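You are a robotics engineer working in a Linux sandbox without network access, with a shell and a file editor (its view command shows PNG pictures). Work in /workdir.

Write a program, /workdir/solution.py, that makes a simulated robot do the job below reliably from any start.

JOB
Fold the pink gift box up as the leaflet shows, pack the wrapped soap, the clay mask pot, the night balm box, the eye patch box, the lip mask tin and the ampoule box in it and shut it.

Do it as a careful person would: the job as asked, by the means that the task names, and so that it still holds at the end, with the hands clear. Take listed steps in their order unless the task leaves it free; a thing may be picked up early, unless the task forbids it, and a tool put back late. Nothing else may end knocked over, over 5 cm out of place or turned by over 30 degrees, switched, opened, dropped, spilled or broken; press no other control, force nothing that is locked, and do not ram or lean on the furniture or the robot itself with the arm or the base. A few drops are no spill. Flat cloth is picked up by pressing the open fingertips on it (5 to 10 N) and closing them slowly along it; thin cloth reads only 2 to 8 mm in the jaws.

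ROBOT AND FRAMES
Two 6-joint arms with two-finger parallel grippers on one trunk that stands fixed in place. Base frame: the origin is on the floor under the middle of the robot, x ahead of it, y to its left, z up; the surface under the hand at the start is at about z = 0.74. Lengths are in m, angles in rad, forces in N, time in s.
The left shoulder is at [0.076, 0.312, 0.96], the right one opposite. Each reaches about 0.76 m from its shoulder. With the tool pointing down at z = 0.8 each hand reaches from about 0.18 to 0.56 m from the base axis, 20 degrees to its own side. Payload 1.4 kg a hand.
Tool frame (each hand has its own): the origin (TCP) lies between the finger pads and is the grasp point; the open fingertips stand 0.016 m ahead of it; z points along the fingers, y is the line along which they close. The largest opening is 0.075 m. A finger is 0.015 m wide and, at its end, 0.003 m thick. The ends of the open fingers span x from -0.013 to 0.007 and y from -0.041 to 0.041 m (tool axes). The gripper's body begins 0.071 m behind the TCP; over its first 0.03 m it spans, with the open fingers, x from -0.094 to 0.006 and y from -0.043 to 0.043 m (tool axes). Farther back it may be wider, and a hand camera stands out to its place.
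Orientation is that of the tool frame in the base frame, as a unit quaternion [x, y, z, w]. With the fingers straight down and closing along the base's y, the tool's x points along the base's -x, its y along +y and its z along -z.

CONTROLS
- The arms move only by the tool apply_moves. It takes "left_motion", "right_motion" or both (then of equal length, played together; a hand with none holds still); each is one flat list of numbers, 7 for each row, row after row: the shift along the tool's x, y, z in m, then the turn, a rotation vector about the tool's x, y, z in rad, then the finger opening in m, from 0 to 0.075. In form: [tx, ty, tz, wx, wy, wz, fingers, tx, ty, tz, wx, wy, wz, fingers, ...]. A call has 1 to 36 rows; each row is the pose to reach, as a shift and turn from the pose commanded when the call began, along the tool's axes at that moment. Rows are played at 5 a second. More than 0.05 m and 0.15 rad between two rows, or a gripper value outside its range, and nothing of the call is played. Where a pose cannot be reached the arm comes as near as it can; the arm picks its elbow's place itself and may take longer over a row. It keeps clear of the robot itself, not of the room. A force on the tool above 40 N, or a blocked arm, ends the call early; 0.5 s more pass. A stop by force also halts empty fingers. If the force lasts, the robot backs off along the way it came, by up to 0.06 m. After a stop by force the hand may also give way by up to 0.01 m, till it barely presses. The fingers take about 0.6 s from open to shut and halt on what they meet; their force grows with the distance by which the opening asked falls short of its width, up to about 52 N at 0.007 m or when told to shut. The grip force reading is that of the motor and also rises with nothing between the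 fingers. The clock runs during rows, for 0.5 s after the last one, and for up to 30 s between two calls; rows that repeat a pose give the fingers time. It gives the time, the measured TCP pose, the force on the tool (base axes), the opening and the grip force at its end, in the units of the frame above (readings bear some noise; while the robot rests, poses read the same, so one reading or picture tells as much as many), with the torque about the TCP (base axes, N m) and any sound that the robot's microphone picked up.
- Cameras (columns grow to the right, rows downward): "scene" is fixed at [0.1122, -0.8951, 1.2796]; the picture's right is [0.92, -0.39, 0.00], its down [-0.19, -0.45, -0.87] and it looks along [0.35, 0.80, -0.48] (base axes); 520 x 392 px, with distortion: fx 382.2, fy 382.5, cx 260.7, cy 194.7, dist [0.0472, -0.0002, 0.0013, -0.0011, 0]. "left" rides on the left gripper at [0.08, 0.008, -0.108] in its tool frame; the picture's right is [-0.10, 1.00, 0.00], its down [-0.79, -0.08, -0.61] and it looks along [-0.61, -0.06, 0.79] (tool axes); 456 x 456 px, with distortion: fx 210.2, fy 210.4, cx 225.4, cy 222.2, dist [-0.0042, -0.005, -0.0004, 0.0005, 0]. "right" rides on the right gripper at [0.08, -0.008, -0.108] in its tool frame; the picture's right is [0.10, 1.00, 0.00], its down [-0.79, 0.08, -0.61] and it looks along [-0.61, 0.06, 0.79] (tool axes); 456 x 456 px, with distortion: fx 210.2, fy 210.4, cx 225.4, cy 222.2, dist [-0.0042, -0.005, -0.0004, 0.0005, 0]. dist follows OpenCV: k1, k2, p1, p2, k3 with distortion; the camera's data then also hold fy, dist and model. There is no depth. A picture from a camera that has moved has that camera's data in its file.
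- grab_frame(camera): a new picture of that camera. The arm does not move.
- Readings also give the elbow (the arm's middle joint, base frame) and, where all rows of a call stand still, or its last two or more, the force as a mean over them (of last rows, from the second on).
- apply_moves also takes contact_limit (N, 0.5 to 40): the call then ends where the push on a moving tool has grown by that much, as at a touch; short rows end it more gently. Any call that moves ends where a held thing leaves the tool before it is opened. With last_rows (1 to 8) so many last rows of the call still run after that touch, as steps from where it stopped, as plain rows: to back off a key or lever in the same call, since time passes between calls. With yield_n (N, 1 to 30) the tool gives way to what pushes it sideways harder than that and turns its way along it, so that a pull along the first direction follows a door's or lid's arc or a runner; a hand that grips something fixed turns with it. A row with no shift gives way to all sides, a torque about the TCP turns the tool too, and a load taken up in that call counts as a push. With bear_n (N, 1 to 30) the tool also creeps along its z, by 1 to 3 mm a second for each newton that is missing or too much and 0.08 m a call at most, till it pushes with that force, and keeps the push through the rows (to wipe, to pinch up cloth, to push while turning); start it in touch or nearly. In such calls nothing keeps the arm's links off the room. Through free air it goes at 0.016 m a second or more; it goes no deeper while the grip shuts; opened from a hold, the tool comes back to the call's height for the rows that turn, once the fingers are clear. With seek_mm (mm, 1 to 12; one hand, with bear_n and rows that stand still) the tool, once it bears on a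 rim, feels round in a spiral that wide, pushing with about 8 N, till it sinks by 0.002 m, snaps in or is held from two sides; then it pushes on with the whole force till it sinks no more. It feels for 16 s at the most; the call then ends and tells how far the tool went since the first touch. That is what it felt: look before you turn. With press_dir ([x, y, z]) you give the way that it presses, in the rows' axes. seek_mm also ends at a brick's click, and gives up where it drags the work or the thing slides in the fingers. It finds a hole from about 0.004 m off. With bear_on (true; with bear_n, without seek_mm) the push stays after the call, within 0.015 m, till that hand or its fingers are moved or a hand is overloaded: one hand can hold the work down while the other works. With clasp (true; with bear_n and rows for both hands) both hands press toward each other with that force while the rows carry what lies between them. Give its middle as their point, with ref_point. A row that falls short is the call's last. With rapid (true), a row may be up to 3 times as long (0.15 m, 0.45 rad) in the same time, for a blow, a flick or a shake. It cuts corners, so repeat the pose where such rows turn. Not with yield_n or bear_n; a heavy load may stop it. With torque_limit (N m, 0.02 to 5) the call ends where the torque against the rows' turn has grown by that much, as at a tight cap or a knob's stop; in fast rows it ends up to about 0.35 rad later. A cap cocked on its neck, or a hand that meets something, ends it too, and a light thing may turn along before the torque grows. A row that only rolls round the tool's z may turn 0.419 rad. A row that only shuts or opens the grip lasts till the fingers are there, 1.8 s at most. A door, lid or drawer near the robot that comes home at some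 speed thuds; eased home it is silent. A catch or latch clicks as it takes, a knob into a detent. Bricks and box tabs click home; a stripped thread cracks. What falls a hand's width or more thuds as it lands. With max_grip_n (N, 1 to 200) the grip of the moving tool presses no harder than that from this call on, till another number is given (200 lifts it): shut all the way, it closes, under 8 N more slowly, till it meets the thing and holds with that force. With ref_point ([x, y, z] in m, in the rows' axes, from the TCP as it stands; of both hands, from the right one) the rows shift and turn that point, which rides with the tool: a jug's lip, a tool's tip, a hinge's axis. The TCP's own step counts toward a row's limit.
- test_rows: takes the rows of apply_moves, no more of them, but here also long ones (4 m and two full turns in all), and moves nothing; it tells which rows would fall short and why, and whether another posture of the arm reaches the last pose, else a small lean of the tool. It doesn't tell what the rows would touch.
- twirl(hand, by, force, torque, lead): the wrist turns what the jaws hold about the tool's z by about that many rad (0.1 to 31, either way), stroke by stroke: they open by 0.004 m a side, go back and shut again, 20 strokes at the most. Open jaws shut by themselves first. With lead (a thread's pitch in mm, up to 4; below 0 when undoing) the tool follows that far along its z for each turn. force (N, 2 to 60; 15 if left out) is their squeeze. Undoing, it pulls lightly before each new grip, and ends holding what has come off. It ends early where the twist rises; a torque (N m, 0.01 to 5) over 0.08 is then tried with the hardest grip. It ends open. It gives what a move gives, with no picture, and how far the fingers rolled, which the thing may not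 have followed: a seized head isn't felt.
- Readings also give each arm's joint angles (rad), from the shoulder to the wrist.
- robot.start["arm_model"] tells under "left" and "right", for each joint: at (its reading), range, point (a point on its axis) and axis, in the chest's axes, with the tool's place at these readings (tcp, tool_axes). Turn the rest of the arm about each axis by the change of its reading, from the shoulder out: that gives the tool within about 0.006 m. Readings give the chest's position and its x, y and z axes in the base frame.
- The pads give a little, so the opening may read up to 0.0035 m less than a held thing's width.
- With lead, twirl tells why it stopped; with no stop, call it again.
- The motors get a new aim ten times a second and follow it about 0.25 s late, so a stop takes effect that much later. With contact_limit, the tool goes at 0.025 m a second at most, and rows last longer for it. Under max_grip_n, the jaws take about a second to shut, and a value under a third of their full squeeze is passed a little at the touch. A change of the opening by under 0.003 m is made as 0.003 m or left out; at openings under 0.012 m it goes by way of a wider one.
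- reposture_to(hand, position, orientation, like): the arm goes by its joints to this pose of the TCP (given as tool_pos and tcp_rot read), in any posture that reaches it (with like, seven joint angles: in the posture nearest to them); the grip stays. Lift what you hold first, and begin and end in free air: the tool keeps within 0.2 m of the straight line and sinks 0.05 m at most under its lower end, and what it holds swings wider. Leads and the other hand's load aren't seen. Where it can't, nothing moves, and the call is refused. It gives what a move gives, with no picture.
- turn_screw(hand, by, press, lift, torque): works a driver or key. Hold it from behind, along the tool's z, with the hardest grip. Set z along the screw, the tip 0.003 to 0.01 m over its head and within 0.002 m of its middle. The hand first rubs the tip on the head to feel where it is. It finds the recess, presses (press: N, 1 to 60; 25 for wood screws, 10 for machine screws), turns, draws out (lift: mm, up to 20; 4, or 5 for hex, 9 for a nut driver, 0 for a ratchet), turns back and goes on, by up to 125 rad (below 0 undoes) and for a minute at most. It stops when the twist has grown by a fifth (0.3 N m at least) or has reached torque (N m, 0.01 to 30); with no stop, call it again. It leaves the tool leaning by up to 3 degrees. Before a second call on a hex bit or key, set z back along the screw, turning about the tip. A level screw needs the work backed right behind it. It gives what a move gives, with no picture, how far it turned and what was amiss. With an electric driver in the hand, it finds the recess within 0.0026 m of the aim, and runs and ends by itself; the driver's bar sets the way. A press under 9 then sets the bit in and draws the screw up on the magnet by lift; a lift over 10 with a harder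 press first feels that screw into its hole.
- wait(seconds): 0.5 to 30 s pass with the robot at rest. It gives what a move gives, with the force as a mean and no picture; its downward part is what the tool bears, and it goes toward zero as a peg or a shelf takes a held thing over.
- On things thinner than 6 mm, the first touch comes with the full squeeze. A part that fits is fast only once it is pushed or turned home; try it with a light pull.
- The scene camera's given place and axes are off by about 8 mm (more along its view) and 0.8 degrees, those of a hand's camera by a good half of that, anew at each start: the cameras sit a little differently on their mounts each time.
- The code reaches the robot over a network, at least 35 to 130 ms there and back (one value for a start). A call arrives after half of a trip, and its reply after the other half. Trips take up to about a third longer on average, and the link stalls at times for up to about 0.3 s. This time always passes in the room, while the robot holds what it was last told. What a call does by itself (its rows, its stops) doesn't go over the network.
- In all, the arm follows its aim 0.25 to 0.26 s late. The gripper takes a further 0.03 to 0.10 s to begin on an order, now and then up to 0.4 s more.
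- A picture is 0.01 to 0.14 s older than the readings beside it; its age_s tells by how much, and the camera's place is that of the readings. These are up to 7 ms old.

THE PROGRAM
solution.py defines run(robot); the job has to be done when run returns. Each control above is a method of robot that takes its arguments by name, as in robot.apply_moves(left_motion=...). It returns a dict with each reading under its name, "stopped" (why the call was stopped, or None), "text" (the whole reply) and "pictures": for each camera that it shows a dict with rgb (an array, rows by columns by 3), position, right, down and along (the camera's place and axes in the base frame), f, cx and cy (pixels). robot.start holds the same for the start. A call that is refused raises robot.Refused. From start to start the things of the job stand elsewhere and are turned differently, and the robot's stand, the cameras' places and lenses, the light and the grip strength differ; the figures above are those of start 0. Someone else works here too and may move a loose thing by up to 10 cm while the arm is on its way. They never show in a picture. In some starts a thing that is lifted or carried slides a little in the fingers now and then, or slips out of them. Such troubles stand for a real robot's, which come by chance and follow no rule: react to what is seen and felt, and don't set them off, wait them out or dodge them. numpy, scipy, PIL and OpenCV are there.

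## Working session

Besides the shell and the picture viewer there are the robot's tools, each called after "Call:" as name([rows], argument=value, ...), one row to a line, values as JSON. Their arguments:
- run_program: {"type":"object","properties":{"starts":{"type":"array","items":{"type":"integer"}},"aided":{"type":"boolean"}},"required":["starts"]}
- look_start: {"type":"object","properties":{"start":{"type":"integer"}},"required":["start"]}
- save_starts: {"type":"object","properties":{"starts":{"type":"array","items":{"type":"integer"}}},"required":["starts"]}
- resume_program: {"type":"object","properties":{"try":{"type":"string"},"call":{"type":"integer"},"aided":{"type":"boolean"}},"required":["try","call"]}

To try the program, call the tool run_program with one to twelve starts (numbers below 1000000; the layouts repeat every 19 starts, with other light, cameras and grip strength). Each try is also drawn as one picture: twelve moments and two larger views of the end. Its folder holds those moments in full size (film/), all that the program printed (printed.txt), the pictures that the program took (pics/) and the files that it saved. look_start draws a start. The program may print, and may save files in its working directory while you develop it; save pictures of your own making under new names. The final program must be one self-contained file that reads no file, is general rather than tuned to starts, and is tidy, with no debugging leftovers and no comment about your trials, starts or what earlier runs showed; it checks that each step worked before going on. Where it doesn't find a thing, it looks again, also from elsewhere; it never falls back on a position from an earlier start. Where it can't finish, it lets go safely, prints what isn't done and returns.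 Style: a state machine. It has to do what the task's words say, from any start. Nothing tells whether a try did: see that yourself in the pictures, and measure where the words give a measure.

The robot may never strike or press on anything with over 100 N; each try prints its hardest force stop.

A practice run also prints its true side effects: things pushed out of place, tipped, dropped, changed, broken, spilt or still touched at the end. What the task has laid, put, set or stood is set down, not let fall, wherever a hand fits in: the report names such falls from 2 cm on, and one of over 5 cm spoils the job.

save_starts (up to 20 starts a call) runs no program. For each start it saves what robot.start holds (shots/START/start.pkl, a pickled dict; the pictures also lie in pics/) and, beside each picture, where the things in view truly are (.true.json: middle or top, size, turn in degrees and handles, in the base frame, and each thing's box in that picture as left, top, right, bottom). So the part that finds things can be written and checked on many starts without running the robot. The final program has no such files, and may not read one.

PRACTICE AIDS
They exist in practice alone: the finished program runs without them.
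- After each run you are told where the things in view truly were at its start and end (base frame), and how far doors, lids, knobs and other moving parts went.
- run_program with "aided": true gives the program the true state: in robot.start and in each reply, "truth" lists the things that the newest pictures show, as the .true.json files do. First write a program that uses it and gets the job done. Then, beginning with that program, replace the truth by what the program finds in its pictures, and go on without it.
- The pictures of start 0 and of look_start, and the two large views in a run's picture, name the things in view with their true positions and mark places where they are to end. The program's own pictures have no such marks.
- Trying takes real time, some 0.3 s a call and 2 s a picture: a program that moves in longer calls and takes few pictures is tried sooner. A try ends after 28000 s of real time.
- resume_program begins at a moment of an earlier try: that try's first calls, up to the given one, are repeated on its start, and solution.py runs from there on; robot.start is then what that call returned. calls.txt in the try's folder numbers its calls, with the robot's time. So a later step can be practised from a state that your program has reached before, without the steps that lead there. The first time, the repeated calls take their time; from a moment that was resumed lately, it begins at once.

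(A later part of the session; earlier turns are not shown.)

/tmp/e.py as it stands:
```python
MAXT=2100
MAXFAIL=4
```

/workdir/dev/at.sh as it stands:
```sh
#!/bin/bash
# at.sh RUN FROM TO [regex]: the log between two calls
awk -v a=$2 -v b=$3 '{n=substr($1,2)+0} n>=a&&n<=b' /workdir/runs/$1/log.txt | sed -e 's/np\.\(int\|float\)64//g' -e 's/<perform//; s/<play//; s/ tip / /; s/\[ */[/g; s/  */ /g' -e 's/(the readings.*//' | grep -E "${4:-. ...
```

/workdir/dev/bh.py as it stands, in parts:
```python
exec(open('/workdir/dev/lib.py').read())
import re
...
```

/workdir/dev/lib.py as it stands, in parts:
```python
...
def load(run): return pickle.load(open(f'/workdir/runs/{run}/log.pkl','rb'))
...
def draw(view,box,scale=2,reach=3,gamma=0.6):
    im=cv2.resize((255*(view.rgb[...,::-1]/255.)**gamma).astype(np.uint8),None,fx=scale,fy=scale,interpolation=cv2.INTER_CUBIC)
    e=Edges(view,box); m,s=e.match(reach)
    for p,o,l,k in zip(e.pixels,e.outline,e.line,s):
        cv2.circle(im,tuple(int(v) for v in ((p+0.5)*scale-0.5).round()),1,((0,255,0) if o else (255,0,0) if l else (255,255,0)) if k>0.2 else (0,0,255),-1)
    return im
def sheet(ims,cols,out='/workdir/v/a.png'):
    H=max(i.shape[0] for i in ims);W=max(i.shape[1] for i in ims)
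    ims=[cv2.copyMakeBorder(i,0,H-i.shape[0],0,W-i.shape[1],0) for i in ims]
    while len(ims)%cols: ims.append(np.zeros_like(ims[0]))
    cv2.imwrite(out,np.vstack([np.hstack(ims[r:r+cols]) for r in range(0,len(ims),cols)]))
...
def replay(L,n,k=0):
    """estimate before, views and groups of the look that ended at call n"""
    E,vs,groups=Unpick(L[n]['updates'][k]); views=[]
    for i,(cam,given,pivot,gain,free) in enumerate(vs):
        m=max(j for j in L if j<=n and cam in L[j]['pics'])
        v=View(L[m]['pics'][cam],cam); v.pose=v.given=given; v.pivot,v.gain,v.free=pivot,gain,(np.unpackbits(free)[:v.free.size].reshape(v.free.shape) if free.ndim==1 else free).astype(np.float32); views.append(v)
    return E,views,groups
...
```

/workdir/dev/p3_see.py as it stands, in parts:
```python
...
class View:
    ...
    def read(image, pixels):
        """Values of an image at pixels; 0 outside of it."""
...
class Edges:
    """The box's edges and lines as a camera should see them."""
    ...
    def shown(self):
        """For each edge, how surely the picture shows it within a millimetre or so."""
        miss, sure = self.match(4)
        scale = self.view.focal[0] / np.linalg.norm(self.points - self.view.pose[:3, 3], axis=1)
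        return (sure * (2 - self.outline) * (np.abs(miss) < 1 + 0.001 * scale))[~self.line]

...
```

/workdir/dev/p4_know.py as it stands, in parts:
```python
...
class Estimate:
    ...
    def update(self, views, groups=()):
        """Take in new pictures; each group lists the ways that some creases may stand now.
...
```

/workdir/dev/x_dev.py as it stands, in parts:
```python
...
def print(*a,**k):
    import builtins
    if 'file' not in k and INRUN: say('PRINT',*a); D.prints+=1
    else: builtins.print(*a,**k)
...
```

```bash
cd /workdir; grep -l "flap=9[3-7]" runs/0[0-6]*/log.txt | tr '\n' ' '; echo; for r in $(grep -l "flap=9[3-7]" runs/0[4-6]*/log.txt); do echo "== $r"; grep "flap=" $r | grep -E "lid=" | awk '{print}' | sed -E 's/.*(#[0-9]+).*(back=[0-9-]+)? (lid=[0-9-]+) (flap=[0-9]+).*/\1 \3 \4/' | awk '{printf "%s,%s,%s ",$1,$2,$3}' | cut -c1-600; echo; done 2>/dev/null | head -60
```

```text
runs/032_start5/log.txt runs/054_start5/log.txt runs/056_start5/log.txt runs/057_start5/log.txt runs/059_start5/log.txt runs/060_start5/log.txt runs/061_start5/log.txt runs/062_start5/log.txt runs/063_start5/log.txt runs/064_start5/log.txt runs/069_start5/log.txt 
== runs/054_start5/log.txt
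#683,S,[ #688,S,[ #689,lid=5,flap=95 #689,S,[ #690,lid=13,flap=95 #690,S,[ #691,lid=27,flap=95 #691,S,[ #692,lid=40,flap=95 #692,S,[ #693,S,[ #694,S,[ #695,S,[ #696,S,[ #697,S,[ #699,lid=9,flap=95 #700,lid=9,flap=95 

== runs/056_start5/log.txt
#687,S,[ #688,S,[ #689,S,[ #690,S,[ #691,S,[ #692,S,[ #693,S,[ #694,S,[ #695,S,[ #696,S,[ #697,S,[ #699,S,[ 

== runs/057_start5/log.txt
#689,S,[ #690,S,[ #691,lid=8,flap=95 #691,S,[ #692,lid=26,flap=95 #692,S,[ #693,lid=46,flap=95 #693,S,[ #694,lid=61,flap=95 #694,S,[ #695,lid=55,flap=97 #695,S,[ #696,lid=56,flap=97 #696,S,[ #697,lid=66,flap=98 #697,S,[ #698,lid=51,flap=100 #698,S,[ #699,lid=48,flap=98 #699,S,[ #700,lid=47,flap=98 #701,lid=27,flap=96 #701,S,[ 

== runs/059_start5/log.txt
#690,S,[ #691,S,[ #692,lid=7,flap=95 #692,S,[ #693,lid=25,flap=95 #693,S,[ #694,lid=8,flap=95 #694,S,[ #695,S,[ #696,lid=8,flap=94 #696,S,[ #697,lid=14,flap=95 #697,S,[ #698,lid=32,flap=95 #698,S,[ #699,lid=23,flap=95 #699,S,[ #700,lid=19,flap=96 #700,S,[ #702,S,[ #706,lid=9,flap=96 #707,lid=9,flap=96 #708,lid=9,flap=96 #709,lid=9,flap=96 

== runs/060_start5/log.txt
#690,S,[-82 #712,S,[ 

== runs/061_start5/log.txt
#729,S,[ #730,S,[ #731,lid=-6,flap=95 #731,S,[ #732,lid=-7,flap=95 #732,S,[ #733,lid=-13,flap=95 #733,S,[ #734,lid=-36,flap=95 #734,S,[ #735,lid=-24,flap=95 #735,S,[ #736,lid=-17,flap=96 #736,S,[ #739,lid=-19,flap=96 #739,S,[ #740,lid=9,flap=96 #740,S,[ #741,lid=13,flap=96 #741,S,[ #742,lid=-1,flap=96 #743,lid=-1,flap=96 #743,S,[ #744,lid=-1,flap=96 #745,lid=-1,flap=96 #746,lid=-1,flap=96 #747,lid=-1,flap=96 #748,lid=-1,flap=96 #749,lid=-1,flap=96 #750,lid=-1,flap=96 #751,lid=-1,flap=96 

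== runs/062_start5/log.txt
#754,lid=-1,flap=96 #756,lid=-1,flap=96 #757,lid=-1,flap=96 #758,lid=-1,flap=96 #759,lid=-1,flap=96 #760,lid=-1,flap=96 #761,lid=-1,flap=96 #770,lid=-1,flap=95 #772,lid=-1,flap=95 #773,lid=-1,flap=95 #774,lid=-1,flap=95 #775,lid=-1,flap=95 #776,lid=-1,flap=95 #777,lid=-1,flap=95 #778,lid=-1,flap=95 #779,lid=-1,flap=95 #780,lid=-1,flap=95 #781,lid=-1,flap=95 #782,lid=-1,flap=95 #783,lid=-1,flap=95 #784,lid=-1,flap=95 #786,lid=-1,flap=95 #787,lid=-1,flap=95 #813,lid=-1,flap=95 #822,lid=-1,flap=95 #824,lid=-1,flap=95 #825,lid=-1,flap=95 #826,lid=-1,flap=95 #827,lid=-1,flap=95 #828,lid=-1,flap=95 

== runs/063_start5/log.txt
#868,lid=-1,flap=95 #870,lid=-1,flap=95 #871,lid=-1,flap=95 #872,lid=-1,flap=95 #873,lid=-1,flap=95 #874,lid=-1,flap=95 #886,lid=-1,flap=95 #887,lid=-1,flap=95 

== runs/064_start5/log.txt
#895,S,[39 #896,lid=-1,flap=95 #897,lid=-1,flap=95 #898,lid=-1,flap=95 #898,S,[ #899,lid=4,flap=95 #899,S,[ #900,lid=8,flap=95 #900,S,[-39 #901,lid=23,flap=95 #901,S,[-40 #902,lid=41,flap=95 #902,S,[-40 #903,lid=53,flap=95 #903,S,[-41 #904,lid=62,flap=95 #904,S,[-42 #905,lid=69,flap=103 #905,S,[-42 #906,lid=74,flap=108 #906,S,[-42 #907,lid=78,flap=109 #907,S,[-42 #910,lid=79,flap=97 #910,S,[-47 #911,lid=83,flap=96 #911,S,[-48 #912,lid=87,flap=95 #912,S,[-48 #913,lid=89,flap=95 #913,S,[-48 #914,lid=90,flap=95 #914,S,[-48 #915,lid=92,flap=95 #915,S,[-48 #916,lid=92,flap=95 #916,S,[-49 #917,lid=8

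== runs/069_start5/log.txt
#817,lid=-1,flap=48 #818,lid=-1,flap=48 #819,lid=-1,flap=48 #820,lid=-1,flap=48 #820,S,[ #821,lid=43,flap=48 #821,S,[ #822,lid=55,flap=48 #822,S,[ #823,lid=58,flap=48 #823,S,[ #824,lid=59,flap=48 #824,S,[ #825,S,[ #826,S,[ #827,S,[ #829,S,[ #830,lid=52,flap=47 #831,lid=52,flap=47 #834,lid=63,flap=63 #834,S,[ #835,lid=67,flap=70 #835,S,[ #836,lid=67,flap=83 #837,S,[ #838,lid=68,flap=86 #839,S,[ #840,lid=68,flap=90 #840,S,[ #841,lid=68,flap=90 #842,lid=72,flap=96 #842,S,[ #843,lid=72,flap=96 #844,lid=76,flap=98 #845,S,[ #846,lid=77,flap=97 #847,S,[ #848,lid=77,flap=97 #849,S,[ #850,lid=78,flap=9
```

```bash
cd /workdir; ls runs/064_start5 runs/069_start5; W=200 dev/at.sh 064_start5 895 925 | cut -c1-190; for r in 065 066 067 068; do echo == $r; grep -c . runs/${r}_start5/log.txt; tail -4 runs/${r}_start5/log.txt | cut -c1-200; done
```

```text
runs/064_start5:
calls.txt
film
film.png
log.pkl
log.txt
pics
printed.txt
solution.py

runs/069_start5:
calls.txt
film
film.png
log.pkl
log.txt
pics
printed.txt
solution.py
#895 take l [390 -49 43] err [3 -2 1] w 13.2 g 6 F [2 0 3] [364 -128 0 y10 t0] near=90 far=89 front=90 top=82 inner=97 flap=95 nw=94 fbe=94
#895 S [39 75 43] [2. 0. 3.] [2. 0. 3.] [364 -128 0 y10 t0] ne back=33.7? lid=-1.2? flap=95.3 nw=93.6 fw=91.3? top=81.9 near=90.2 far=88.8
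#896 travel<join r [351 -405 119] err [-5 1 -1] w 0.0 g 38 F [-4 3 -1] [364 -128 0 y10 t0] far=89 front=90 top=82 inner=97 lid=-1 flap=95 nw=94 fbe=94
#897 _run_code r [363 -370 62] err [-5 0 0] w 0.0 g 38 F [0 -1 2] [364 -128 0 y10 t0] far=89 front=90 top=82 inner=97 lid=-1 flap=95 nw=94 fbe=94
#898 settle r [367 -369 60] err [0 0 -2] w 0.0 g 37 F [-5 2 1] [364 -128 0 y10 t0] far=89 front=90 top=82 inner=97 lid=-1 flap=95 nw=94 fw=91
#898 S [-39 -236 60] [-5. 2. 1.] [2. -1. 2.] [364 -128 0 y10 t0] fa back=33.7? lid=-1.3 flap=95.3 nw=93.6 fw=91.3 top=81.9 near=90.2? far=88.9
#898 SNAP
#899 _run_code r [357 -288 133] err [5 -1 -3] w 0.0 g 38 F [4 -2 -1] [364 -128 0 y10 t0] far=89 front=90 top=82 inner=97 lid=4 flap=95 nw=94 fw=91
#899 S [-35 -154 133] [4. -2. -1.] [2. -0. 2.] [364 -128 0 y10 t0] fa back=33.7? lid=3.7 flap=95.3 nw=93.6 fw=91.3 top=81.9 near=90.2? far=88.9
#900 _run_code r [339 -213 159] err [1 1 0] w 0.0 g 38 F [-2 0 -1] [364 -128 0 y10 t0] far=89 front=90 top=82 inner=97 lid=8 flap=95 nw=94 fw=91
#900 S [-39 -77 159] [-2. 0. -1.] [1. 1. 3.] [364 -128 0 y10 t0] fa back=33.7? lid=8.5 flap=95.3 nw=93.6 fw=91.3 top=81.9 near=90.2? far=88.9
#901 _run_code r [331 -171 154] err [2 0 0] w 0.0 g 38 F [4 -2 0] [364 -128 0 y10 t0] far=89 front=90 top=82 inner=97 lid=23 flap=95 nw=94 fw=91
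#901 S [-40 -35 154] [4. -2. 0.] [2. 1. 3.] [364 -128 0 y10 t0] fa back=33.7? lid=22.7 flap=95.3 nw=93.6 fw=91.3 top=81.9 near=90.2? far=88.9
#902 _run_code r [325 -140 138] err [2 0 2] w 0.0 g 38 F [0 0 2] [364 -128 0 y10 t0] far=89 front=90 top=82 inner=97 lid=41 flap=95 nw=94 fw=91
#902 S [-40 -3 138] [-0. -0. 2.] [1. 1. 3.] [364 -128 0 y10 t0] fa back=33.7? lid=40.9 flap=95.3 nw=93.6 fw=91.3 top=81.9 near=90.2? far=88.9
#903 _run_code r [321 -120 125] err [1 0 1] w 0.0 g 38 F [1 -1 1] [364 -128 0 y10 t0] far=89 front=90 top=82 inner=97 lid=53 flap=95 nw=94 fw=91
#903 S [-41 17 125] [1. -1. 1.] [2. 0. 2.] [364 -128 0 y10 t0] fa back=33.7? lid=52.6 flap=95.3 nw=93.6 fw=91.3 top=81.9 near=90.2? far=88.9
#904 _run_code r [318 -107 111] err [0 0 2] w 0.0 g 38 F [0 -2 2] [364 -128 0 y10 t0] far=89 front=90 top=82 inner=97 lid=62 flap=95 nw=94 fw=91
#904 S [-42 31 111] [0. -2. 2.] [1. 0. 2.] [364 -128 0 y10 t0] fa back=33.7? lid=61.7 flap=95.2 nw=93.6 fw=91.3 top=81.9 near=90.2? far=88.9
#905 _run_code r [316 -98 97] err [1 -1 2] w 0.0 g 38 F [1 -2 4] [364 -128 0 y10 t0] far=89 front=90 top=82 inner=97 lid=69 flap=103 nw=94 fw=91
#905 S [-42 40 97] [1. -2. 4.] [1. -0. 4.] [364 -128 0 y10 t0] fa back=33.7? lid=69.3 flap=103.0 nw=93.6 fw=91.3 top=81.9 near=90.2? far=88.9
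#906 _run_code r [316 -94 88] err [1 0 2] w 0.0 g 38 F [0 -1 3] [364 -128 0 y10 t0] far=89 front=90 top=82 inner=97 lid=74 flap=108 nw=94 fw=91
#906 S [-42 43 88] [0. -1. 3.] [0. 0. 2.] [364 -128 0 y10 t0] fa back=33.7? lid=74.3 flap=108.0 nw=93.6 fw=91.3 top=81.9 near=90.2? far=88.9
#907 _run_code r [315 -92 79] err [1 1 1] w 0.0 g 38 F [0 -1 3] [364 -128 0 y10 t0] near=90 front=90 top=82 inner=97 lid=78 flap=109 nw=94 fw=91
#907 S [-42 46 79] [-0. -1. 3.] [1. 1. 2.] [364 -128 0 y10 t0] ne back=33.7? lid=78.4 flap=108.8 nw=93.6 fw=91.3 top=81.9 near=90.2 far=88.9?
#909 SNAP
#910 _run_code l [386 -31 95] err [3 -3 -4] w 12.0 g 0 F [5 -3 -3] [373 -122 0 y14 t0] near=90 front=90 top=82 inner=97 lid=79 flap=97 nw=94 fw=91
#910 S [-47 46 80] [1. -1. 2.] [5. -3. -3.] [373 -122 0 y14 t0] ne back=33.7? lid=78.9 flap=97.1 nw=93.6 fw=91.3 top=81.9 near=90.2 far=88.9?
#911 _run_code r [315 -90 70] err [1 1 2] w 0.0 g 38 F [0 -1 3] [373 -122 0 y14 t0] near=90 front=90 top=82 inner=97 lid=83 flap=96 nw=94 fw=91
#911 S [-48 47 70] [-0. -1. 3.] [4. -3. -1.] [373 -122 0 y14 t0] ne back=33.7? lid=82.9 flap=95.7 nw=93.6 fw=91.3 top=81.9 near=90.2 far=88.9?
#912 _run_code r [315 -88 62] err [1 1 2] w 0.0 g 38 F [1 -2 3] [373 -122 0 y14 t0] near=90 front=90 top=82 inner=97 lid=87 flap=95 nw=94 fw=91
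#912 S [-48 49 62] [1. -2. 3.] [4. -2. -3.] [373 -122 0 y14 t0] ne back=33.7? lid=86.8 flap=94.8 nw=93.6 fw=91.3 top=81.9 near=90.2 far=88.9?
#913 _run_code r [315 -89 58] err [1 1 2] w 0.0 g 38 F [-1 0 3] [373 -122 0 y14 t0] near=90 front=90 top=82 inner=97 lid=89 flap=95 nw=94 nbe=90
#913 S [-48 48 58] [-1. -0. 3.] [4. -1. -1.] [373 -122 0 y14 t0] ne back=33.7? lid=88.7 flap=94.8 nw=93.6 fw=91.3? top=81.9 near=90.2 far=88.9?
#914 _run_code r [315 -88 54] err [1 1 2] w 0.0 g 38 F [0 -2 2] [373 -122 0 y14 t0] near=90 front=90 top=82 inner=97 lid=90 flap=95 nw=94 nbe=90
#914 S [-48 49 54] [-0. -2. 2.] [4. -2. -1.] [373 -122 0 y14 t0] ne back=33.7? lid=90.4 flap=94.7 nw=93.6 fw=91.3? top=81.9 near=90.2 far=88.9?
#915 _run_code r [316 -89 50] err [2 1 2] w 0.0 g 38 F [0 -2 6] [373 -122 0 y14 t0] near=90 front=90 top=82 inner=97 lid=92 flap=95 nw=94 nbe=90
#915 S [-48 48 50] [-0. -2. 6.] [4. -2. -2.] [373 -122 0 y14 t0] ne back=33.7? lid=92.1 flap=94.8 nw=93.6 fw=91.3? top=81.9 near=90.2 far=88.9?
#916 _run_code r [315 -87 49] err [1 3 6] w 0.0 g 38 F [0 -5 13] [373 -121 0 y13 t0] near=90 front=90 top=82 inner=97 lid=92 flap=95 nw=94 nbe=96
#916 S [-49 48 49] [0. -5. 13.] [4. -2. -2.] [373 -121 0 y13 t0] ne back=33.7? lid=92.0 flap=94.9 nw=93.6 fw=91.3? top=81.9 near=90.2 far=88.9?
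#917 lift_off r [316 -86 63] err [1 1 -1] w 0.0 g 38 F [1 0 -3] [373 -121 0 y13 t0] near=90 front=90 top=82 inner=97 lid=87 flap=95 nw=94 nbe=96
#917 S [-47 49 63] [1. -0. -3.] [3. -2. -2.] [373 -121 0 y13 t0] ne back=33.7? lid=86.9 flap=94.8 nw=93.6 fw=91.3? top=81.9 near=90.2 far=88.9?
#918 rise r [322 -84 140] err [8 3 0] w 0.0 g 38 F [0 0 -2] [373 -121 0 y13 t0] far=90 front=90 top=82 inner=97 lid=57 flap=95 nw=94 fw=91
#918 S [-41 49 140] [-0. -0. -2.] [4. -2. -2.] [373 -121 0 y13 t0] fa back=33.7? lid=57.3 flap=94.7 nw=93.6 fw=91.3 top=81.9 near=90.2? far=89.6
#921 S [-48 48 139] [1. -0. -2.] [3. -1. -0.] [373 -121 0 y13 t0] ne back=83.1 lid=57.3 flap=94.7 nw=93.6 fw=91.3? top=81.9 near=90.2 far=89.6
#921 SNAP
== 065
191
#816 clay mask pot [-56.597  32.047  13.   ]
#816 wrapped soap [-54.853 -28.335  13.   ]
#816 night balm box [55.201 36.319 13.   ]
#816 ampoule box [-10.846 -30.177  11.   ]
== 066
65
#865   rise r tip [332  -9 144] err [5 3 4] w 0.0 g 34 F [ 0  1 -2] [367 -64 0 y-2 t0] near=89 far=89 front=90 top=84 inner=95 lid=61 flap=25 nw=94 fw=91 ffe=90 nbe=89
#865 S [-37  56 144] [ 26 144  97] [-0.  1. -2.] [ 4. -1. -1.] [367 -64 0 y-2 t0] nea back=90.0? lid=60.6 flap=25.0 top=84.5
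#868 S [-43  52 143] [ 26 144  97] [ 1.  1. -2.] [ 3. -0. -1.] [367 -64 0 y-2 t0] nea back=84.0 lid=60.5 flap=27.1 top=84.5
#868 SNAP
== 067
13
#822 S [  -4 -128  167] [-23 -64 141] [ 5. -1.  0.] [-0.  1. -1.] [372 12 1 y2 t1] near= back=70.6 lid=3.2 flap=5.6 top=84.6?
#823   _run_code r tip [371 -92 153] err [  2 -35   9] w 0.0 g 40 F [  1 -14   6] [368 18 0 y5 t0] near=89 top=85 back=72 lid=10 flap=-10 nw=94 fw=91 nbe=95
#823 SHORT an: row 7 (row 7: the arm would meet the other arm; short by 0.004 m and 0.0 rad)
#823 TROUBLE the right hand was stopped: out of reach
== 068
28
#834   settle r tip [ 372 -101  132] err [-8 18 23] w 56.6 g 0 F [-3  5 37] [373 -54 0 y5 t0] front=90 top=85 inner=95 lid=101 flap=106 nw=94 fw=92 nbe=107
#835   settle r tip [373 -98 141] err [-7 22 33] w 58.8 g 0 F [ 0  0 13] [373 -54 0 y5 t0] front=90 top=84 inner=95 lid=101 flap=105 nw=95 fw=92 nbe=108
#835 STOP stopped in row 3 (right hand): the force on the tool passed its limit at 48 N (the readings are from after the
#835 TROUBLE the right hand was stopped: stopped in row 3 (right hand): the force on the tool passed its limit at 48 N (the readings are from after the stop); the commanded pose is now the measured on
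```

```bash
cd /workdir; W=170 dev/at.sh 077_start0 942 992 | sed -e 's/front=90 top=8. inner=9. //; s/n[bf]e=[0-9]* //g; s/f[bf]e=[0-9]*//g' | cut -c1-150
```

```text
#942 SEE deliver amp True | lip 0,0 | eye 2,-2,-6 | cla -2,0 | wra 0,-0,-2 | nig 2,1,0 | amp 3,-1,-18 || amp true uvz [8 -28 20] yaw 90 tilt 38
#942 TURN pack 11 t=1520
#942 TURN shut 0 t=1520
#942 STROKE Shut ['back', 'lid'] (1, 0)
#943 rise<fly r [417 -166 227] err [16 2 -3] w 65.0 g 0 F [0 1 -2] [401 -136 0 y-4 t0] near=90 far=91 back=22 
#944 travel<fly r [373 -448 101] err [-6 -3 -6] w 0.0 g 40 F [-5 5 0] [401 -136 0 y-4 t0] near=90 back=22 lid=-1 flap=47 nw=90 fw=95 
#946 GLANCE good True 0.71 at 0.401 -0.136 -4 err [0.5 1.5 -0.1] near 92/90 far 93/91? front 88/90? top 82/88? inner 99/92? back 23/22 flap 46/47 nw 9
#946 STROKE Shut ['back', 'lid'] (1, 0)
#947 travel<join l [411 -13 99] err [0 2 0] w 0.0 g 40 F [-5 2 1] [401 -136 0 y-4 t0] lid=-1 flap=47 nw=90 fw=95 nfe=90
#948 play l [407 -43 36] err [-2 1 1] w 0.0 g 40 F [-3 3 3] [401 -136 0 y-4 t0] near=90 far=91 lid=-1 flap=47 nfe=90
#949 settle l [410 -45 35] err [1 -1 0] w 0.0 g 40 F [-6 4 1] [401 -136 0 y-4 t0] near=90 far=91 lid=-1 flap=47 nfe=90
#950 play l [411 -58 35] err [3 -2 0] w 0.0 g 41 F [-6 4 1] [401 -136 0 y-4 t0] near=90 far=91 lid=-1 flap=47 nfe=90
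#951 play r [370 -403 45] err [-12 0 -5] w 0.0 g 40 F [2 -2 0] [401 -136 0 y-4 t0] far=91 lid=-1 flap=47 nw=90 nfe=90
#952 settle r [384 -406 47] err [1 -3 -3] w 0.0 g 40 F [-5 4 1] [401 -136 0 y-4 t0] far=91 lid=-1 flap=47 fw=95 nfe=90
#953 settle r [383 -404 47] err [0 -1 -2] w 0.0 g 40 F [3 -3 -2] [401 -136 0 y-4 t0] far=91 lid=-1 flap=47 fw=95 nfe=90
#954 play r [401 -153 156] err [1 -1 2] w 0.0 g 40 F [-1 -2 2] [401 -136 0 y-4 t0] lid=29 flap=47 nw=90 fw=95 nfe=90
#955 play l [417 -16 94] err [6 -2 -5] w 0.0 g 40 F [5 -3 -1] [401 -136 0 y-4 t0] lid=29 flap=47 nw=90 fw=95 nfe=90
#956 play r [402 -133 142] err [1 -1 3] w 0.0 g 40 F [0 -2 2] [401 -136 0 y-4 t0] lid=41 flap=47 nw=90 fw=95 nfe=90
#957 play r [395 -187 62] err [-4 -1 -1] w 60.1 g 0 F [0 -1 -1] [399 -128 0 y-1 t0] back=90 lid=56 flap=47 
#958 play l [412 -49 150] err [2 -1 -1] w 0.0 g 40 F [-5 3 -2] [399 -128 0 y-1 t0] top=88 back=90 lid=56 flap=47 nw=90 fw=95 
#960 GLANCE good True 0.73 at 0.399 -0.131 -2 err [-0.2 -1.3 -0.8] near 92/90? far 93/91? front 88/90? top 82/88 inner 99/92? back 90/90 lid 57/56 fla
#961 play r [400 -181 64] err [1 0 1] w 60.1 g 0 F [-4 -1 1] [401 -122 0 y1 t0] top=88 back=90 lid=53 flap=47 nw=90 fw=95 
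#962 settle r [399 -181 64] err [0 0 1] w 60.1 g 0 F [1 -1 2] [401 -122 0 y1 t0] top=88 back=90 lid=53 flap=47 nw=90 fw=95 
#964 GLANCE good True 0.58 at 0.399 -0.126 -1 err [-2. -2.2 -1.8] near 92/90? far 93/91? front 88/90? top 82/88 inner 99/92? back 90/90 lid 56/53 flap
#965 play r [398 -176 64] err [-1 0 1] w 60.1 g 0 F [-5 -1 2] [400 -118 0 y1 t0] top=88 back=90 lid=54 flap=47 nw=90 fw=95 
#966 close l [400 -43 129] err [-2 1 -4] w 0.0 g 40 F [7 -3 0] [400 -118 0 y1 t0] top=88 back=90 lid=54 flap=49 nw=90 fw=95 
#967 settle<close l [403 -45 132] err [2 -1 -1] w 0.0 g 40 F [-1 1 -3] [400 -118 0 y1 t0] top=88 back=90 lid=54 flap=48 nw=90 fw=95 
#968 settle<close l [403 -44 132] err [1 -1 0] w 0.0 g 40 F [7 -4 0] [400 -118 0 y1 t0] top=88 back=90 lid=54 flap=48 nw=90 fw=95 
#969 close l [400 -62 98] err [-1 4 3] w 0.0 g 40 F [-6 6 2] [400 -119 0 y1 t0] back=85 lid=64 flap=92 
#970 settle<close l [401 -65 96] err [0 1 0] w 0.0 g 40 F [-7 7 1] [400 -119 0 y1 t0] back=85 lid=64 flap=99 
#971 close r [398 -175 60] err [-2 1 4] w 60.3 g 1 F [0 -1 6] [400 -119 0 y1 t0] back=85 lid=67 flap=99 
#972 close l [400 -62 79] err [-1 0 1] w 0.0 g 40 F [0 2 3] [400 -119 0 y1 t0] back=85 lid=68 flap=103 
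#973 close r [398 -174 55] err [-2 2 4] w 60.3 g 1 F [0 -1 5] [400 -119 0 y1 t0] back=86 lid=71 flap=104 
#974 close l [400 -62 67] err [-1 1 0] w 0.0 g 40 F [-6 4 3] [400 -120 0 y1 t0] back=86 lid=75 flap=105 
#975 close r [397 -174 51] err [-2 2 4] w 60.1 g 1 F [0 0 3] [400 -120 0 y1 t0] back=86 lid=75 flap=105 
#976 close l [400 -62 59] err [-1 1 0] w 0.0 g 40 F [-3 4 2] [400 -120 0 y1 t0] back=87 lid=78 flap=106 
#977 close r [397 -174 45] err [-3 3 5] w 60.3 g 2 F [-1 -1 7] [400 -121 0 y1 t0] back=87 lid=80 flap=106 
#978 close l [407 -8 96] err [5 -5 -3] w 0.0 g 40 F [6 -4 -1] [400 -121 0 y1 t0] back=87 lid=81 flap=94 
#979 close r [397 -173 40] err [-3 3 4] w 60.3 g 1 F [0 -1 4] [400 -120 0 y1 t0] back=87 lid=87 flap=92 
#980 close r [397 -173 35] err [-3 3 4] w 60.1 g 0 F [0 -1 4] [400 -120 0 y1 t0] back=88 lid=92 flap=88 
#981 close r [397 -173 32] err [-3 4 5] w 60.3 g 2 F [0 -2 6] [400 -120 0 y1 t0] back=88 lid=94 flap=86 
#982 close r [396 -171 31] err [-4 5 9] w 60.6 g 3 F [-2 -4 11] [400 -119 0 y1 t0] back=88 lid=94 flap=85 
#983 close r [402 -177 99] err [2 4 -1] w 69.7 g 0 F [0 1 -2] [400 -119 0 y1 t0] back=88 lid=95 flap=85 
#983 TURN shut 1 t=1578
#984 rise<fly l [406 -7 97] err [4 -4 -3] w 0.0 g 40 F [7 -4 -2] [400 -119 0 y1 t0] back=88 lid=95 flap=85 
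#985 travel<fly l [262 378 199] err [2 -2 -1] w 74.6 g 0 F [4 1 1] [400 -119 0 y1 t0] near=90 far=91 back=88 lid=95 nw=90 fw=94 
#986 travel<fly r [405 -175 133] err [-5 2 -7] w 74.6 g 0 F [0 -1 -3] [400 -119 0 y1 t0] far=91 top=87 back=88 lid=95 nw=90 fw=94 
#988 LOOK BAD True 0.81 at 0.401 -0.121 0 err [0.7 0.4 -0.9] near 91/90 far 95/91 front 89/90 top 82/87 inner 99/92 back 87/88 lid 93/95 flap 50/85 nw
#989 let_go<_run_code l [262 378 199] err [0 0 0] w 74.6 g 0 F [3 0 0] [400 -119 0 y1 t0] near=90 far=91 back=88 lid=95 flap=85 nw=90 fw=94
#990 let_go<_run_code r [406 -176 133] err [0 0 0] w 74.6 g 0 F [0 0 -2] [400 -119 0 y1 t0] near=90 far=91 back=88 lid=95 flap=85 nw=90 fw=94
#991 travel<fly l [260 380 200] err [0 0 0] w 74.6 g 0 F [3 2 1] [400 -119 0 y1 t0] near=90 far=91 back=88 lid=95 flap=85 nw=90 fw=94
#992 travel<fly r [261 -378 203] err [1 2 3] w 74.6 g 0 F [2 1 0] [400 -119 0 y1 t0] near=90 far=91 back=88 lid=95 flap=85 nw=90 fw=94
#992 PRINT The box is packed and shut.
#992 FIN t=1595 [400 -119 0 y1 t0] near=90 far=91 back=88 lid=95 flap=85 nw=90 fw=94
```

```bash
cd /workdir; cat dev/p3_see.py
```

```text
# ---------------------------------------------------------------- pictures

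PINK = 0.13                             # card is pinker than this, the table and greys are not
PINK_STEP = 0.55                        # from the table to the card
CORNER_SPLITS = np.cumsum([len(panel.corners) for panel in PANELS.values()])[:-1]


class View:
    """A picture with its camera."""

    def __init__(self, picture, camera="scene"):
        self.camera, self.gain = camera, np.eye(6)      # how the estimated errors move the camera
        R = np.column_stack([picture["right"], picture["down"], picture["along"]])
        self.pose = pose(Rotation.from_matrix(R).as_matrix(), picture["position"])
        self.given = self.pose
        self.pivot = self.pose[:3, 3]       # the point about which the pose is in doubt
        self.focal = np.array([picture["f"], picture.get("fy", picture["f"])])
        self.centre = np.array([picture["cx"], picture["cy"]])
        self.dist = np.array(picture.get("dist", np.zeros(5)), float)
        self.rgb = np.asarray(picture["rgb"])[..., :3]
        logs = np.log(cv2.GaussianBlur(self.rgb.astype(np.float32), (0, 0), 0.7) + 4)
        self.light = logs.mean(2)
        self.tint = logs[..., ::2] - logs[..., 1:2]         # red and blue against green
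        self.pink = self.tint.sum(2)
        self.free = np.ones(self.light.shape, np.float32)   # 0 where the robot is in the way
        self.votes = None

    def hide(self, points, margin):
        """Leave out the part of the picture that a convex body covers."""
        points = points[(points - self.pose[:3, 3]) @ self.pose[:3, 2] > 0]
        if len(points):
            hull = cv2.convexHull(self.project(points).round().astype(np.int32))
            cv2.fillConvexPoly(self.free, hull, 0)
            cv2.polylines(self.free, [hull], True, 0, 2 * margin)

    def project(self, points):
        local = (np.asarray(points, float) - self.pose[:3, 3]) @ self.pose[:3, :3]
        depth = np.maximum(local[..., 2], 0.01)
        x, y = local[..., 0] / depth, local[..., 1] / depth
        k1, k2, p1, p2, _ = self.dist
        r2 = np.minimum(x * x + y * y, 2.5)
        grow = 1 + k1 * r2 + k2 * r2 * r2
        bent = np.stack([x * grow + 2 * p1 * x * y + p2 * (r2 + 2 * x * x),
                         y * grow + 2 * p2 * x * y + p1 * (r2 + 2 * y * y)], -1)
        return bent * self.focal + self.centre

    def rays(self, pixels):
        (fx, fy), (cx, cy) = self.focal, self.centre
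        flat = cv2.undistortPoints(np.asarray(pixels, float).reshape(-1, 1, 2),
                                   np.array([[fx, 0, cx], [0, fy, cy], [0, 0, 1]]), self.dist)
        return np.c_[flat[:, 0], np.ones(len(flat))] @ self.pose[:3, :3].T

    def slope(self, points, normals):
        """How far each point moves along a picture direction for a step along x, y, z."""
        local = (points - self.pose[:3, 3]) @ self.pose[:3, :3]
        across = normals * self.focal / local[:, 2:]
        along = -(across * local[:, :2]).sum(1) / local[:, 2]
        return np.c_[across, along] @ self.pose[:3, :3].T

    def cover(self, box):
        """How well the box covers what is pink, and leaves the table bare."""
        if self.votes is None:
            votes = np.interp(self.pink, [-0.15, -0.07, 0.14, 0.24], [-1, -0.3, -0.3, 1])
            self.votes = (votes * self.free)[::2, ::2].astype(np.float32)
        mask = np.zeros(self.votes.shape, np.uint8)
        corners = (self.project(box.corners()) * 4).round().astype(np.int32)
        for polygon in np.split(corners, CORNER_SPLITS):
            cv2.fillConvexPoly(mask, polygon, 1, shift=3)
        return float(self.votes[mask > 0].sum())

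    def correct(self, twist):
        self.pose = twisted(self.given, twist, self.pivot)

    @staticmethod
    def read(image, pixels):
        """Values of an image at pixels; 0 outside of it."""
        where = np.asarray(pixels, np.float32)
        flat = where.reshape(-1, 2)
        flat = np.vstack([flat, np.zeros((-len(flat) % 1024 or 1024, 2), np.float32)])
        values = cv2.remap(image, flat.reshape(-1, 1024, 2), None, cv2.INTER_LINEAR)
        values = values.reshape(-1, *image.shape[2:])[:where.size // 2]
        return values.reshape(where.shape[:-1] + image.shape[2:])

    def across(self, image, pixels, normals, offsets):
        """Profiles of an image across edges, smoothed along them."""
        lines = pixels[:, None] + offsets[None, :, None] * normals[:, None]
        beside = normals[:, None, ::-1] * [1, -1]
        return sum(self.read(image, lines + k * beside) for k in (-1.5, 0, 1.5)) / 3


def spaced(a, b, spacing=0.006):
    count = int(np.linalg.norm(b - a) / spacing)
    return [a + (b - a) * (i + 1) / (count + 1) for i in range(count)]


def blank_marks():
    """Points round each panel, and points on the creases and slits, which show as lines while
    the card is flat there. For each: its panel, the panel across the line or -1, its place in
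    the flat blank and its outward direction."""
    names, marks = list(PANELS), []
    for k, (name, panel) in enumerate(PANELS.items()):
        for a, b, n in zip(panel.corners, np.roll(panel.corners, -1, 0), panel.normals):
            marks += [(k, -1, p, n) for p in spaced(a, b)]
            if name not in ("floor", "top", "inner") and n @ panel.out < -0.99:
                marks += [(k, names.index(panel.parent), p, n) for p in spaced(a, b)]
            elif "ear" in name and n[0] * a[0] < -0.09:
                marks += [(k, names.index(name.split()[1]), p + 0.00075 * n, n)
                          for p in spaced(a, b, 0.004)]
    return [np.array(column) for column in zip(*marks)]


MARKS = blank_marks()


class Edges:
    """The box's edges and lines as a camera should see them."""

    def __init__(self, view, box):
        frames = box.frames()
        owner, other, flat, outward = MARKS
        placed = np.array(list(frames.values()))
        T, line = placed[owner], other >= 0
        points = np.einsum("nij,nj->ni", T[:, :3, :3], flat) + T[:, :3, 3]
        outward, faces = np.einsum("nij,nj->ni", T[:, :3, :3], outward), T[:, :3, 2]
        pixels = view.project(points)
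        along = view.project(points + 0.001 * np.cross(faces, outward)) - pixels
        normals = along[:, ::-1] * [1, -1] / (np.linalg.norm(along, axis=1)[:, None] + 1e-9)
        slope = view.slope(points, normals)
        sign = np.where((slope * outward).sum(1) < 0, -1, 1)[:, None]
        normals, slope = normals * sign, slope * sign
        side = np.where(line[:, None], view.pose[:3, 3] - points, slope)
        points = points + 0.5 * CARD * faces * np.sign((side * faces).sum(1))[:, None]
        seen = ((view.read(view.free, pixels) > 0.99) & (np.linalg.norm(along, axis=1) > 0.08)
                & ((points - view.pose[:3, 3]) @ view.pose[:3, 2] > 0.03)
                & (~line | (np.abs(T - placed[other]).max((1, 2)) < 0.08)))
        owner, other, line = owner[seen], other[seen], line[seen]
        points, pixels, normals = points[seen], pixels[seen], normals[seen]
        inner, outer, beyond = (
            first_hit(frames, view.pose[:3, 3], view.rays(pixels + k * normals))
            if len(pixels) else owner for k in (-1.5, 1.5, 5.0))
        level = (outer >= 0) & (np.abs((placed[outer, :3, 2] * placed[owner, :3, 2]).sum(1)) > 0.95)
        keep = np.where(line, beyond == other,
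                        (inner == owner) & ~level & ((outer < 0) == (beyond < 0)))
        self.owner, self.points, self.normals = owner[keep], points[keep], normals[keep]
        self.line, self.outline = line[keep], (~line & (outer < 0))[keep]
        self.view, self.frames, self.pixels = view, frames, view.project(self.points)

    def strengths(self, reach):
        """How much the picture looks like each edge, at offsets up to reach pixels."""
        view = self.view
        offsets = np.arange(-reach - 4, reach + 4.1, 0.5)
        pink, light, free = (view.across(image, self.pixels, self.normals, offsets)
                             for image in (view.pink, view.light, view.free))
        count = len(offsets) - 16

        def near(values, first, last):
            return sum(values[:, 8 + k:8 + k + count] for k in range(first, last + 1)) / (
                last - first + 1)
        inside, outside = near(pink, -6, -2), near(pink, 2, 6)
        outline = (near(pink, -4, -1) - near(pink, 1, 4)) / PINK_STEP
        outline *= (inside > PINK) & (outside < PINK)
        step = [near(v, -3, -1) - near(v, 1, 3) - (near(v, -6, -4) - near(v, -3, -1)
                + near(v, 1, 3) - near(v, 4, 6)) * 2 / 3 for v in (light, pink)]
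        fold = np.minimum(np.hypot(step[0] / 0.2, step[1] / 0.4), 1.2)
        line = np.tanh((near(light, -8, -5) + near(light, 5, 8) - 2 * near(light, -2, 2)) / 0.12)
        on_card = np.minimum(inside, outside) > PINK
        strength = np.where(self.outline[:, None], outline,
                            np.where(self.line[:, None], line, fold) * on_card)
        return offsets[8:-8], strength * (near(free, -8, 8) > 0.99)

    def match(self, reach):
        """For each edge the offset at which the picture shows it, and how surely."""
        offsets, strength = self.strengths(reach)
        best = np.argmax(strength * np.exp(-0.5 * (offsets / reach) ** 2), 1)
        rows = np.arange(len(best))
        for _ in range(2):
            best = np.clip(best, 1, len(offsets) - 2)
            best += np.argmax([strength[rows, best + k] for k in (-1, 0, 1)], 0) - 1
        best = np.clip(best, 1, len(offsets) - 2)
        a, b, c = (strength[rows, best + k] for k in (-1, 0, 1))
        peak = np.clip(0.5 * (a - c) / np.minimum(a - 2 * b + c, -1e-6), -1, 1)
        sure = np.clip((b - 0.25) / 0.3, 0, 1) * np.where(self.outline, 1.0, 0.5)
        return offsets[best] + 0.5 * peak, sure

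    def evidence(self):
        """How well the edges are borne out where they are expected."""
        best = np.clip(self.strengths(2)[1].max(1, initial=0), 0, 1)
        return float((best - 0.3)[~self.line].sum())

    def shown(self):
        """For each edge, how surely the picture shows it within a millimetre or so."""
        miss, sure = self.match(4)
        scale = self.view.focal[0] / np.linalg.norm(self.points - self.view.pose[:3, 3], axis=1)
        return (sure * (2 - self.outline) * (np.abs(miss) < 1 + 0.001 * scale))[~self.line]

    def slopes(self, box, creases):
        """How the edges move in the picture with the box's x, y, yaw and creases,
        and with the camera."""
        slope = self.view.slope(self.points, self.normals)
        columns = [slope[:, 0], slope[:, 1],
                   np.cross(self.points - [box.x, box.y, 0], slope)[:, 2]]
        for name in creases:
            T, panel = self.frames[name], PANELS[name]
            moves = CARRIES[name][self.owner]
            lever = np.cross(self.points - carry(T, panel.hinge), slope)
            columns.append(moves * (lever @ (T[:3, :3] @ panel.axis)))
        return np.column_stack(columns), -np.c_[slope, np.cross(self.points - self.view.pivot, slope)]


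def robust_step(J, miss, sure, prior, offset, reach):
    """Least-squares step that heeds stray matches less and less."""
    step = np.zeros(len(prior))
    for scale in np.geomspace(reach, max(0.2 * reach, 0.7), 5):
        weight = sure / (1 + ((miss - J @ step) / scale) ** 2) ** 2
        normal = (J.T * weight) @ J + prior
        step = np.linalg.solve(normal, J.T @ (weight * miss) - prior @ offset)
    return step, normal, weight


def finger_outline(width):
    """The fingers' outline as the hand's camera sees it: points in the tool frame, the
    direction of the outline there, and on which side the background is."""
    outer, inner = np.arange(0.009, -0.05, -0.004), np.arange(0.009, -0.03, -0.004)
    thick = np.interp(-outer, [-0.0098, 0.0135, 0.05], [0.002, 0.0061, 0.0211])
    pad = np.interp(-inner, [-0.0098, 0.002, 0.03], [-0.0004, -0.0002, 0.0017])
    lines, sides = [], []
    for s in (1, -1):
        lines += [np.c_[np.full(len(outer), 0.007), s * (width / 2 + thick), outer],
                  np.c_[0.93 * inner - 0.0163, s * (width / 2 + pad), inner]]
        sides += [s] * len(outer) + [-s] * len(inner)
    return np.vstack(lines), np.vstack([np.gradient(a, axis=0) for a in lines]), np.array(sides)


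def fit_mount(picture, tool, width):
    """How the camera truly sits on the hand, from the fingers in its picture: a twist in the
    tool frame, and the share of their outline that was found."""
    view = View(picture)
    view.pose = view.given = inverse(tool) @ view.pose
    view.pivot = view.given[:3, 3]
    bright = np.exp(view.light / 2)
    points, along, sides = finger_outline(width)
    prior, twist = np.diag(np.repeat([0.004, 0.007], 3) ** -2.0), np.zeros(6)
    for reach in (18, 10, 6, 3, 3):
        pixels = view.project(points)
        normals = (view.project(points + 0.1 * along) - pixels)[:, ::-1] * [1, -1]
        normals *= (np.sign(normals[:, 0]) * sides / np.linalg.norm(normals, axis=1))[:, None]
        offsets = np.arange(-reach - 2, reach + 2.1, 0.25)
        line = view.across(bright, pixels, normals, offsets)
        rise = line[:, 16:] + line[:, 12:-4] - line[:, 4:-12] - line[:, :-16]
        slope = view.slope(points, normals)
        step, _, weight = robust_step(
            -np.c_[slope, np.cross(points - view.pivot, slope)], offsets[8:-8][rise.argmax(1)],
            np.clip(rise.max(1) / 3 - 0.3, 0, 1), prior, twist, reach)
        twist += step
        view.correct(twist)
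    return twist, float(weight.mean())


def hide_fingers(view, tool, width):
    for s in (1, -1):
        finger = np.array([[0.007, 0.002, 0.016], [-0.004, -0.001, 0.016], [0.007, 0.024, -0.056],
                           [-0.05, 0.0, -0.035], [0.007, 0.0, -0.056]])
        view.hide(carry(tool, (finger + [0, width / 2, 0]) * [1, s, 1]), 4)
```

```bash
cd /workdir; cat > /tmp/a.py <<'E'
exec(open('/workdir/dev/lib.py').read())
L=load('077_start3'); ims=[]
for n in (1233,1246):
    E,views,groups=replay(L,n)
    ok=E.update(views,groups); print(n,ok,E.agreement)
    for v in views:
        s=Edges(v,E.box).shown(); print(v.camera,len(s),s.mean())
        ims.append(draw(v,E.box,scale=1.6))
sheet(ims,2)
E
python3 /tmp/a.py
```

```text
1233 True 0.5209365752339363
right 317 0.5683717126914003
scene 173 0.46412979591788583
1246 False 0.4669174055733749
left 229 0.05992849379387485
scene 158 0.47247464558746244
```

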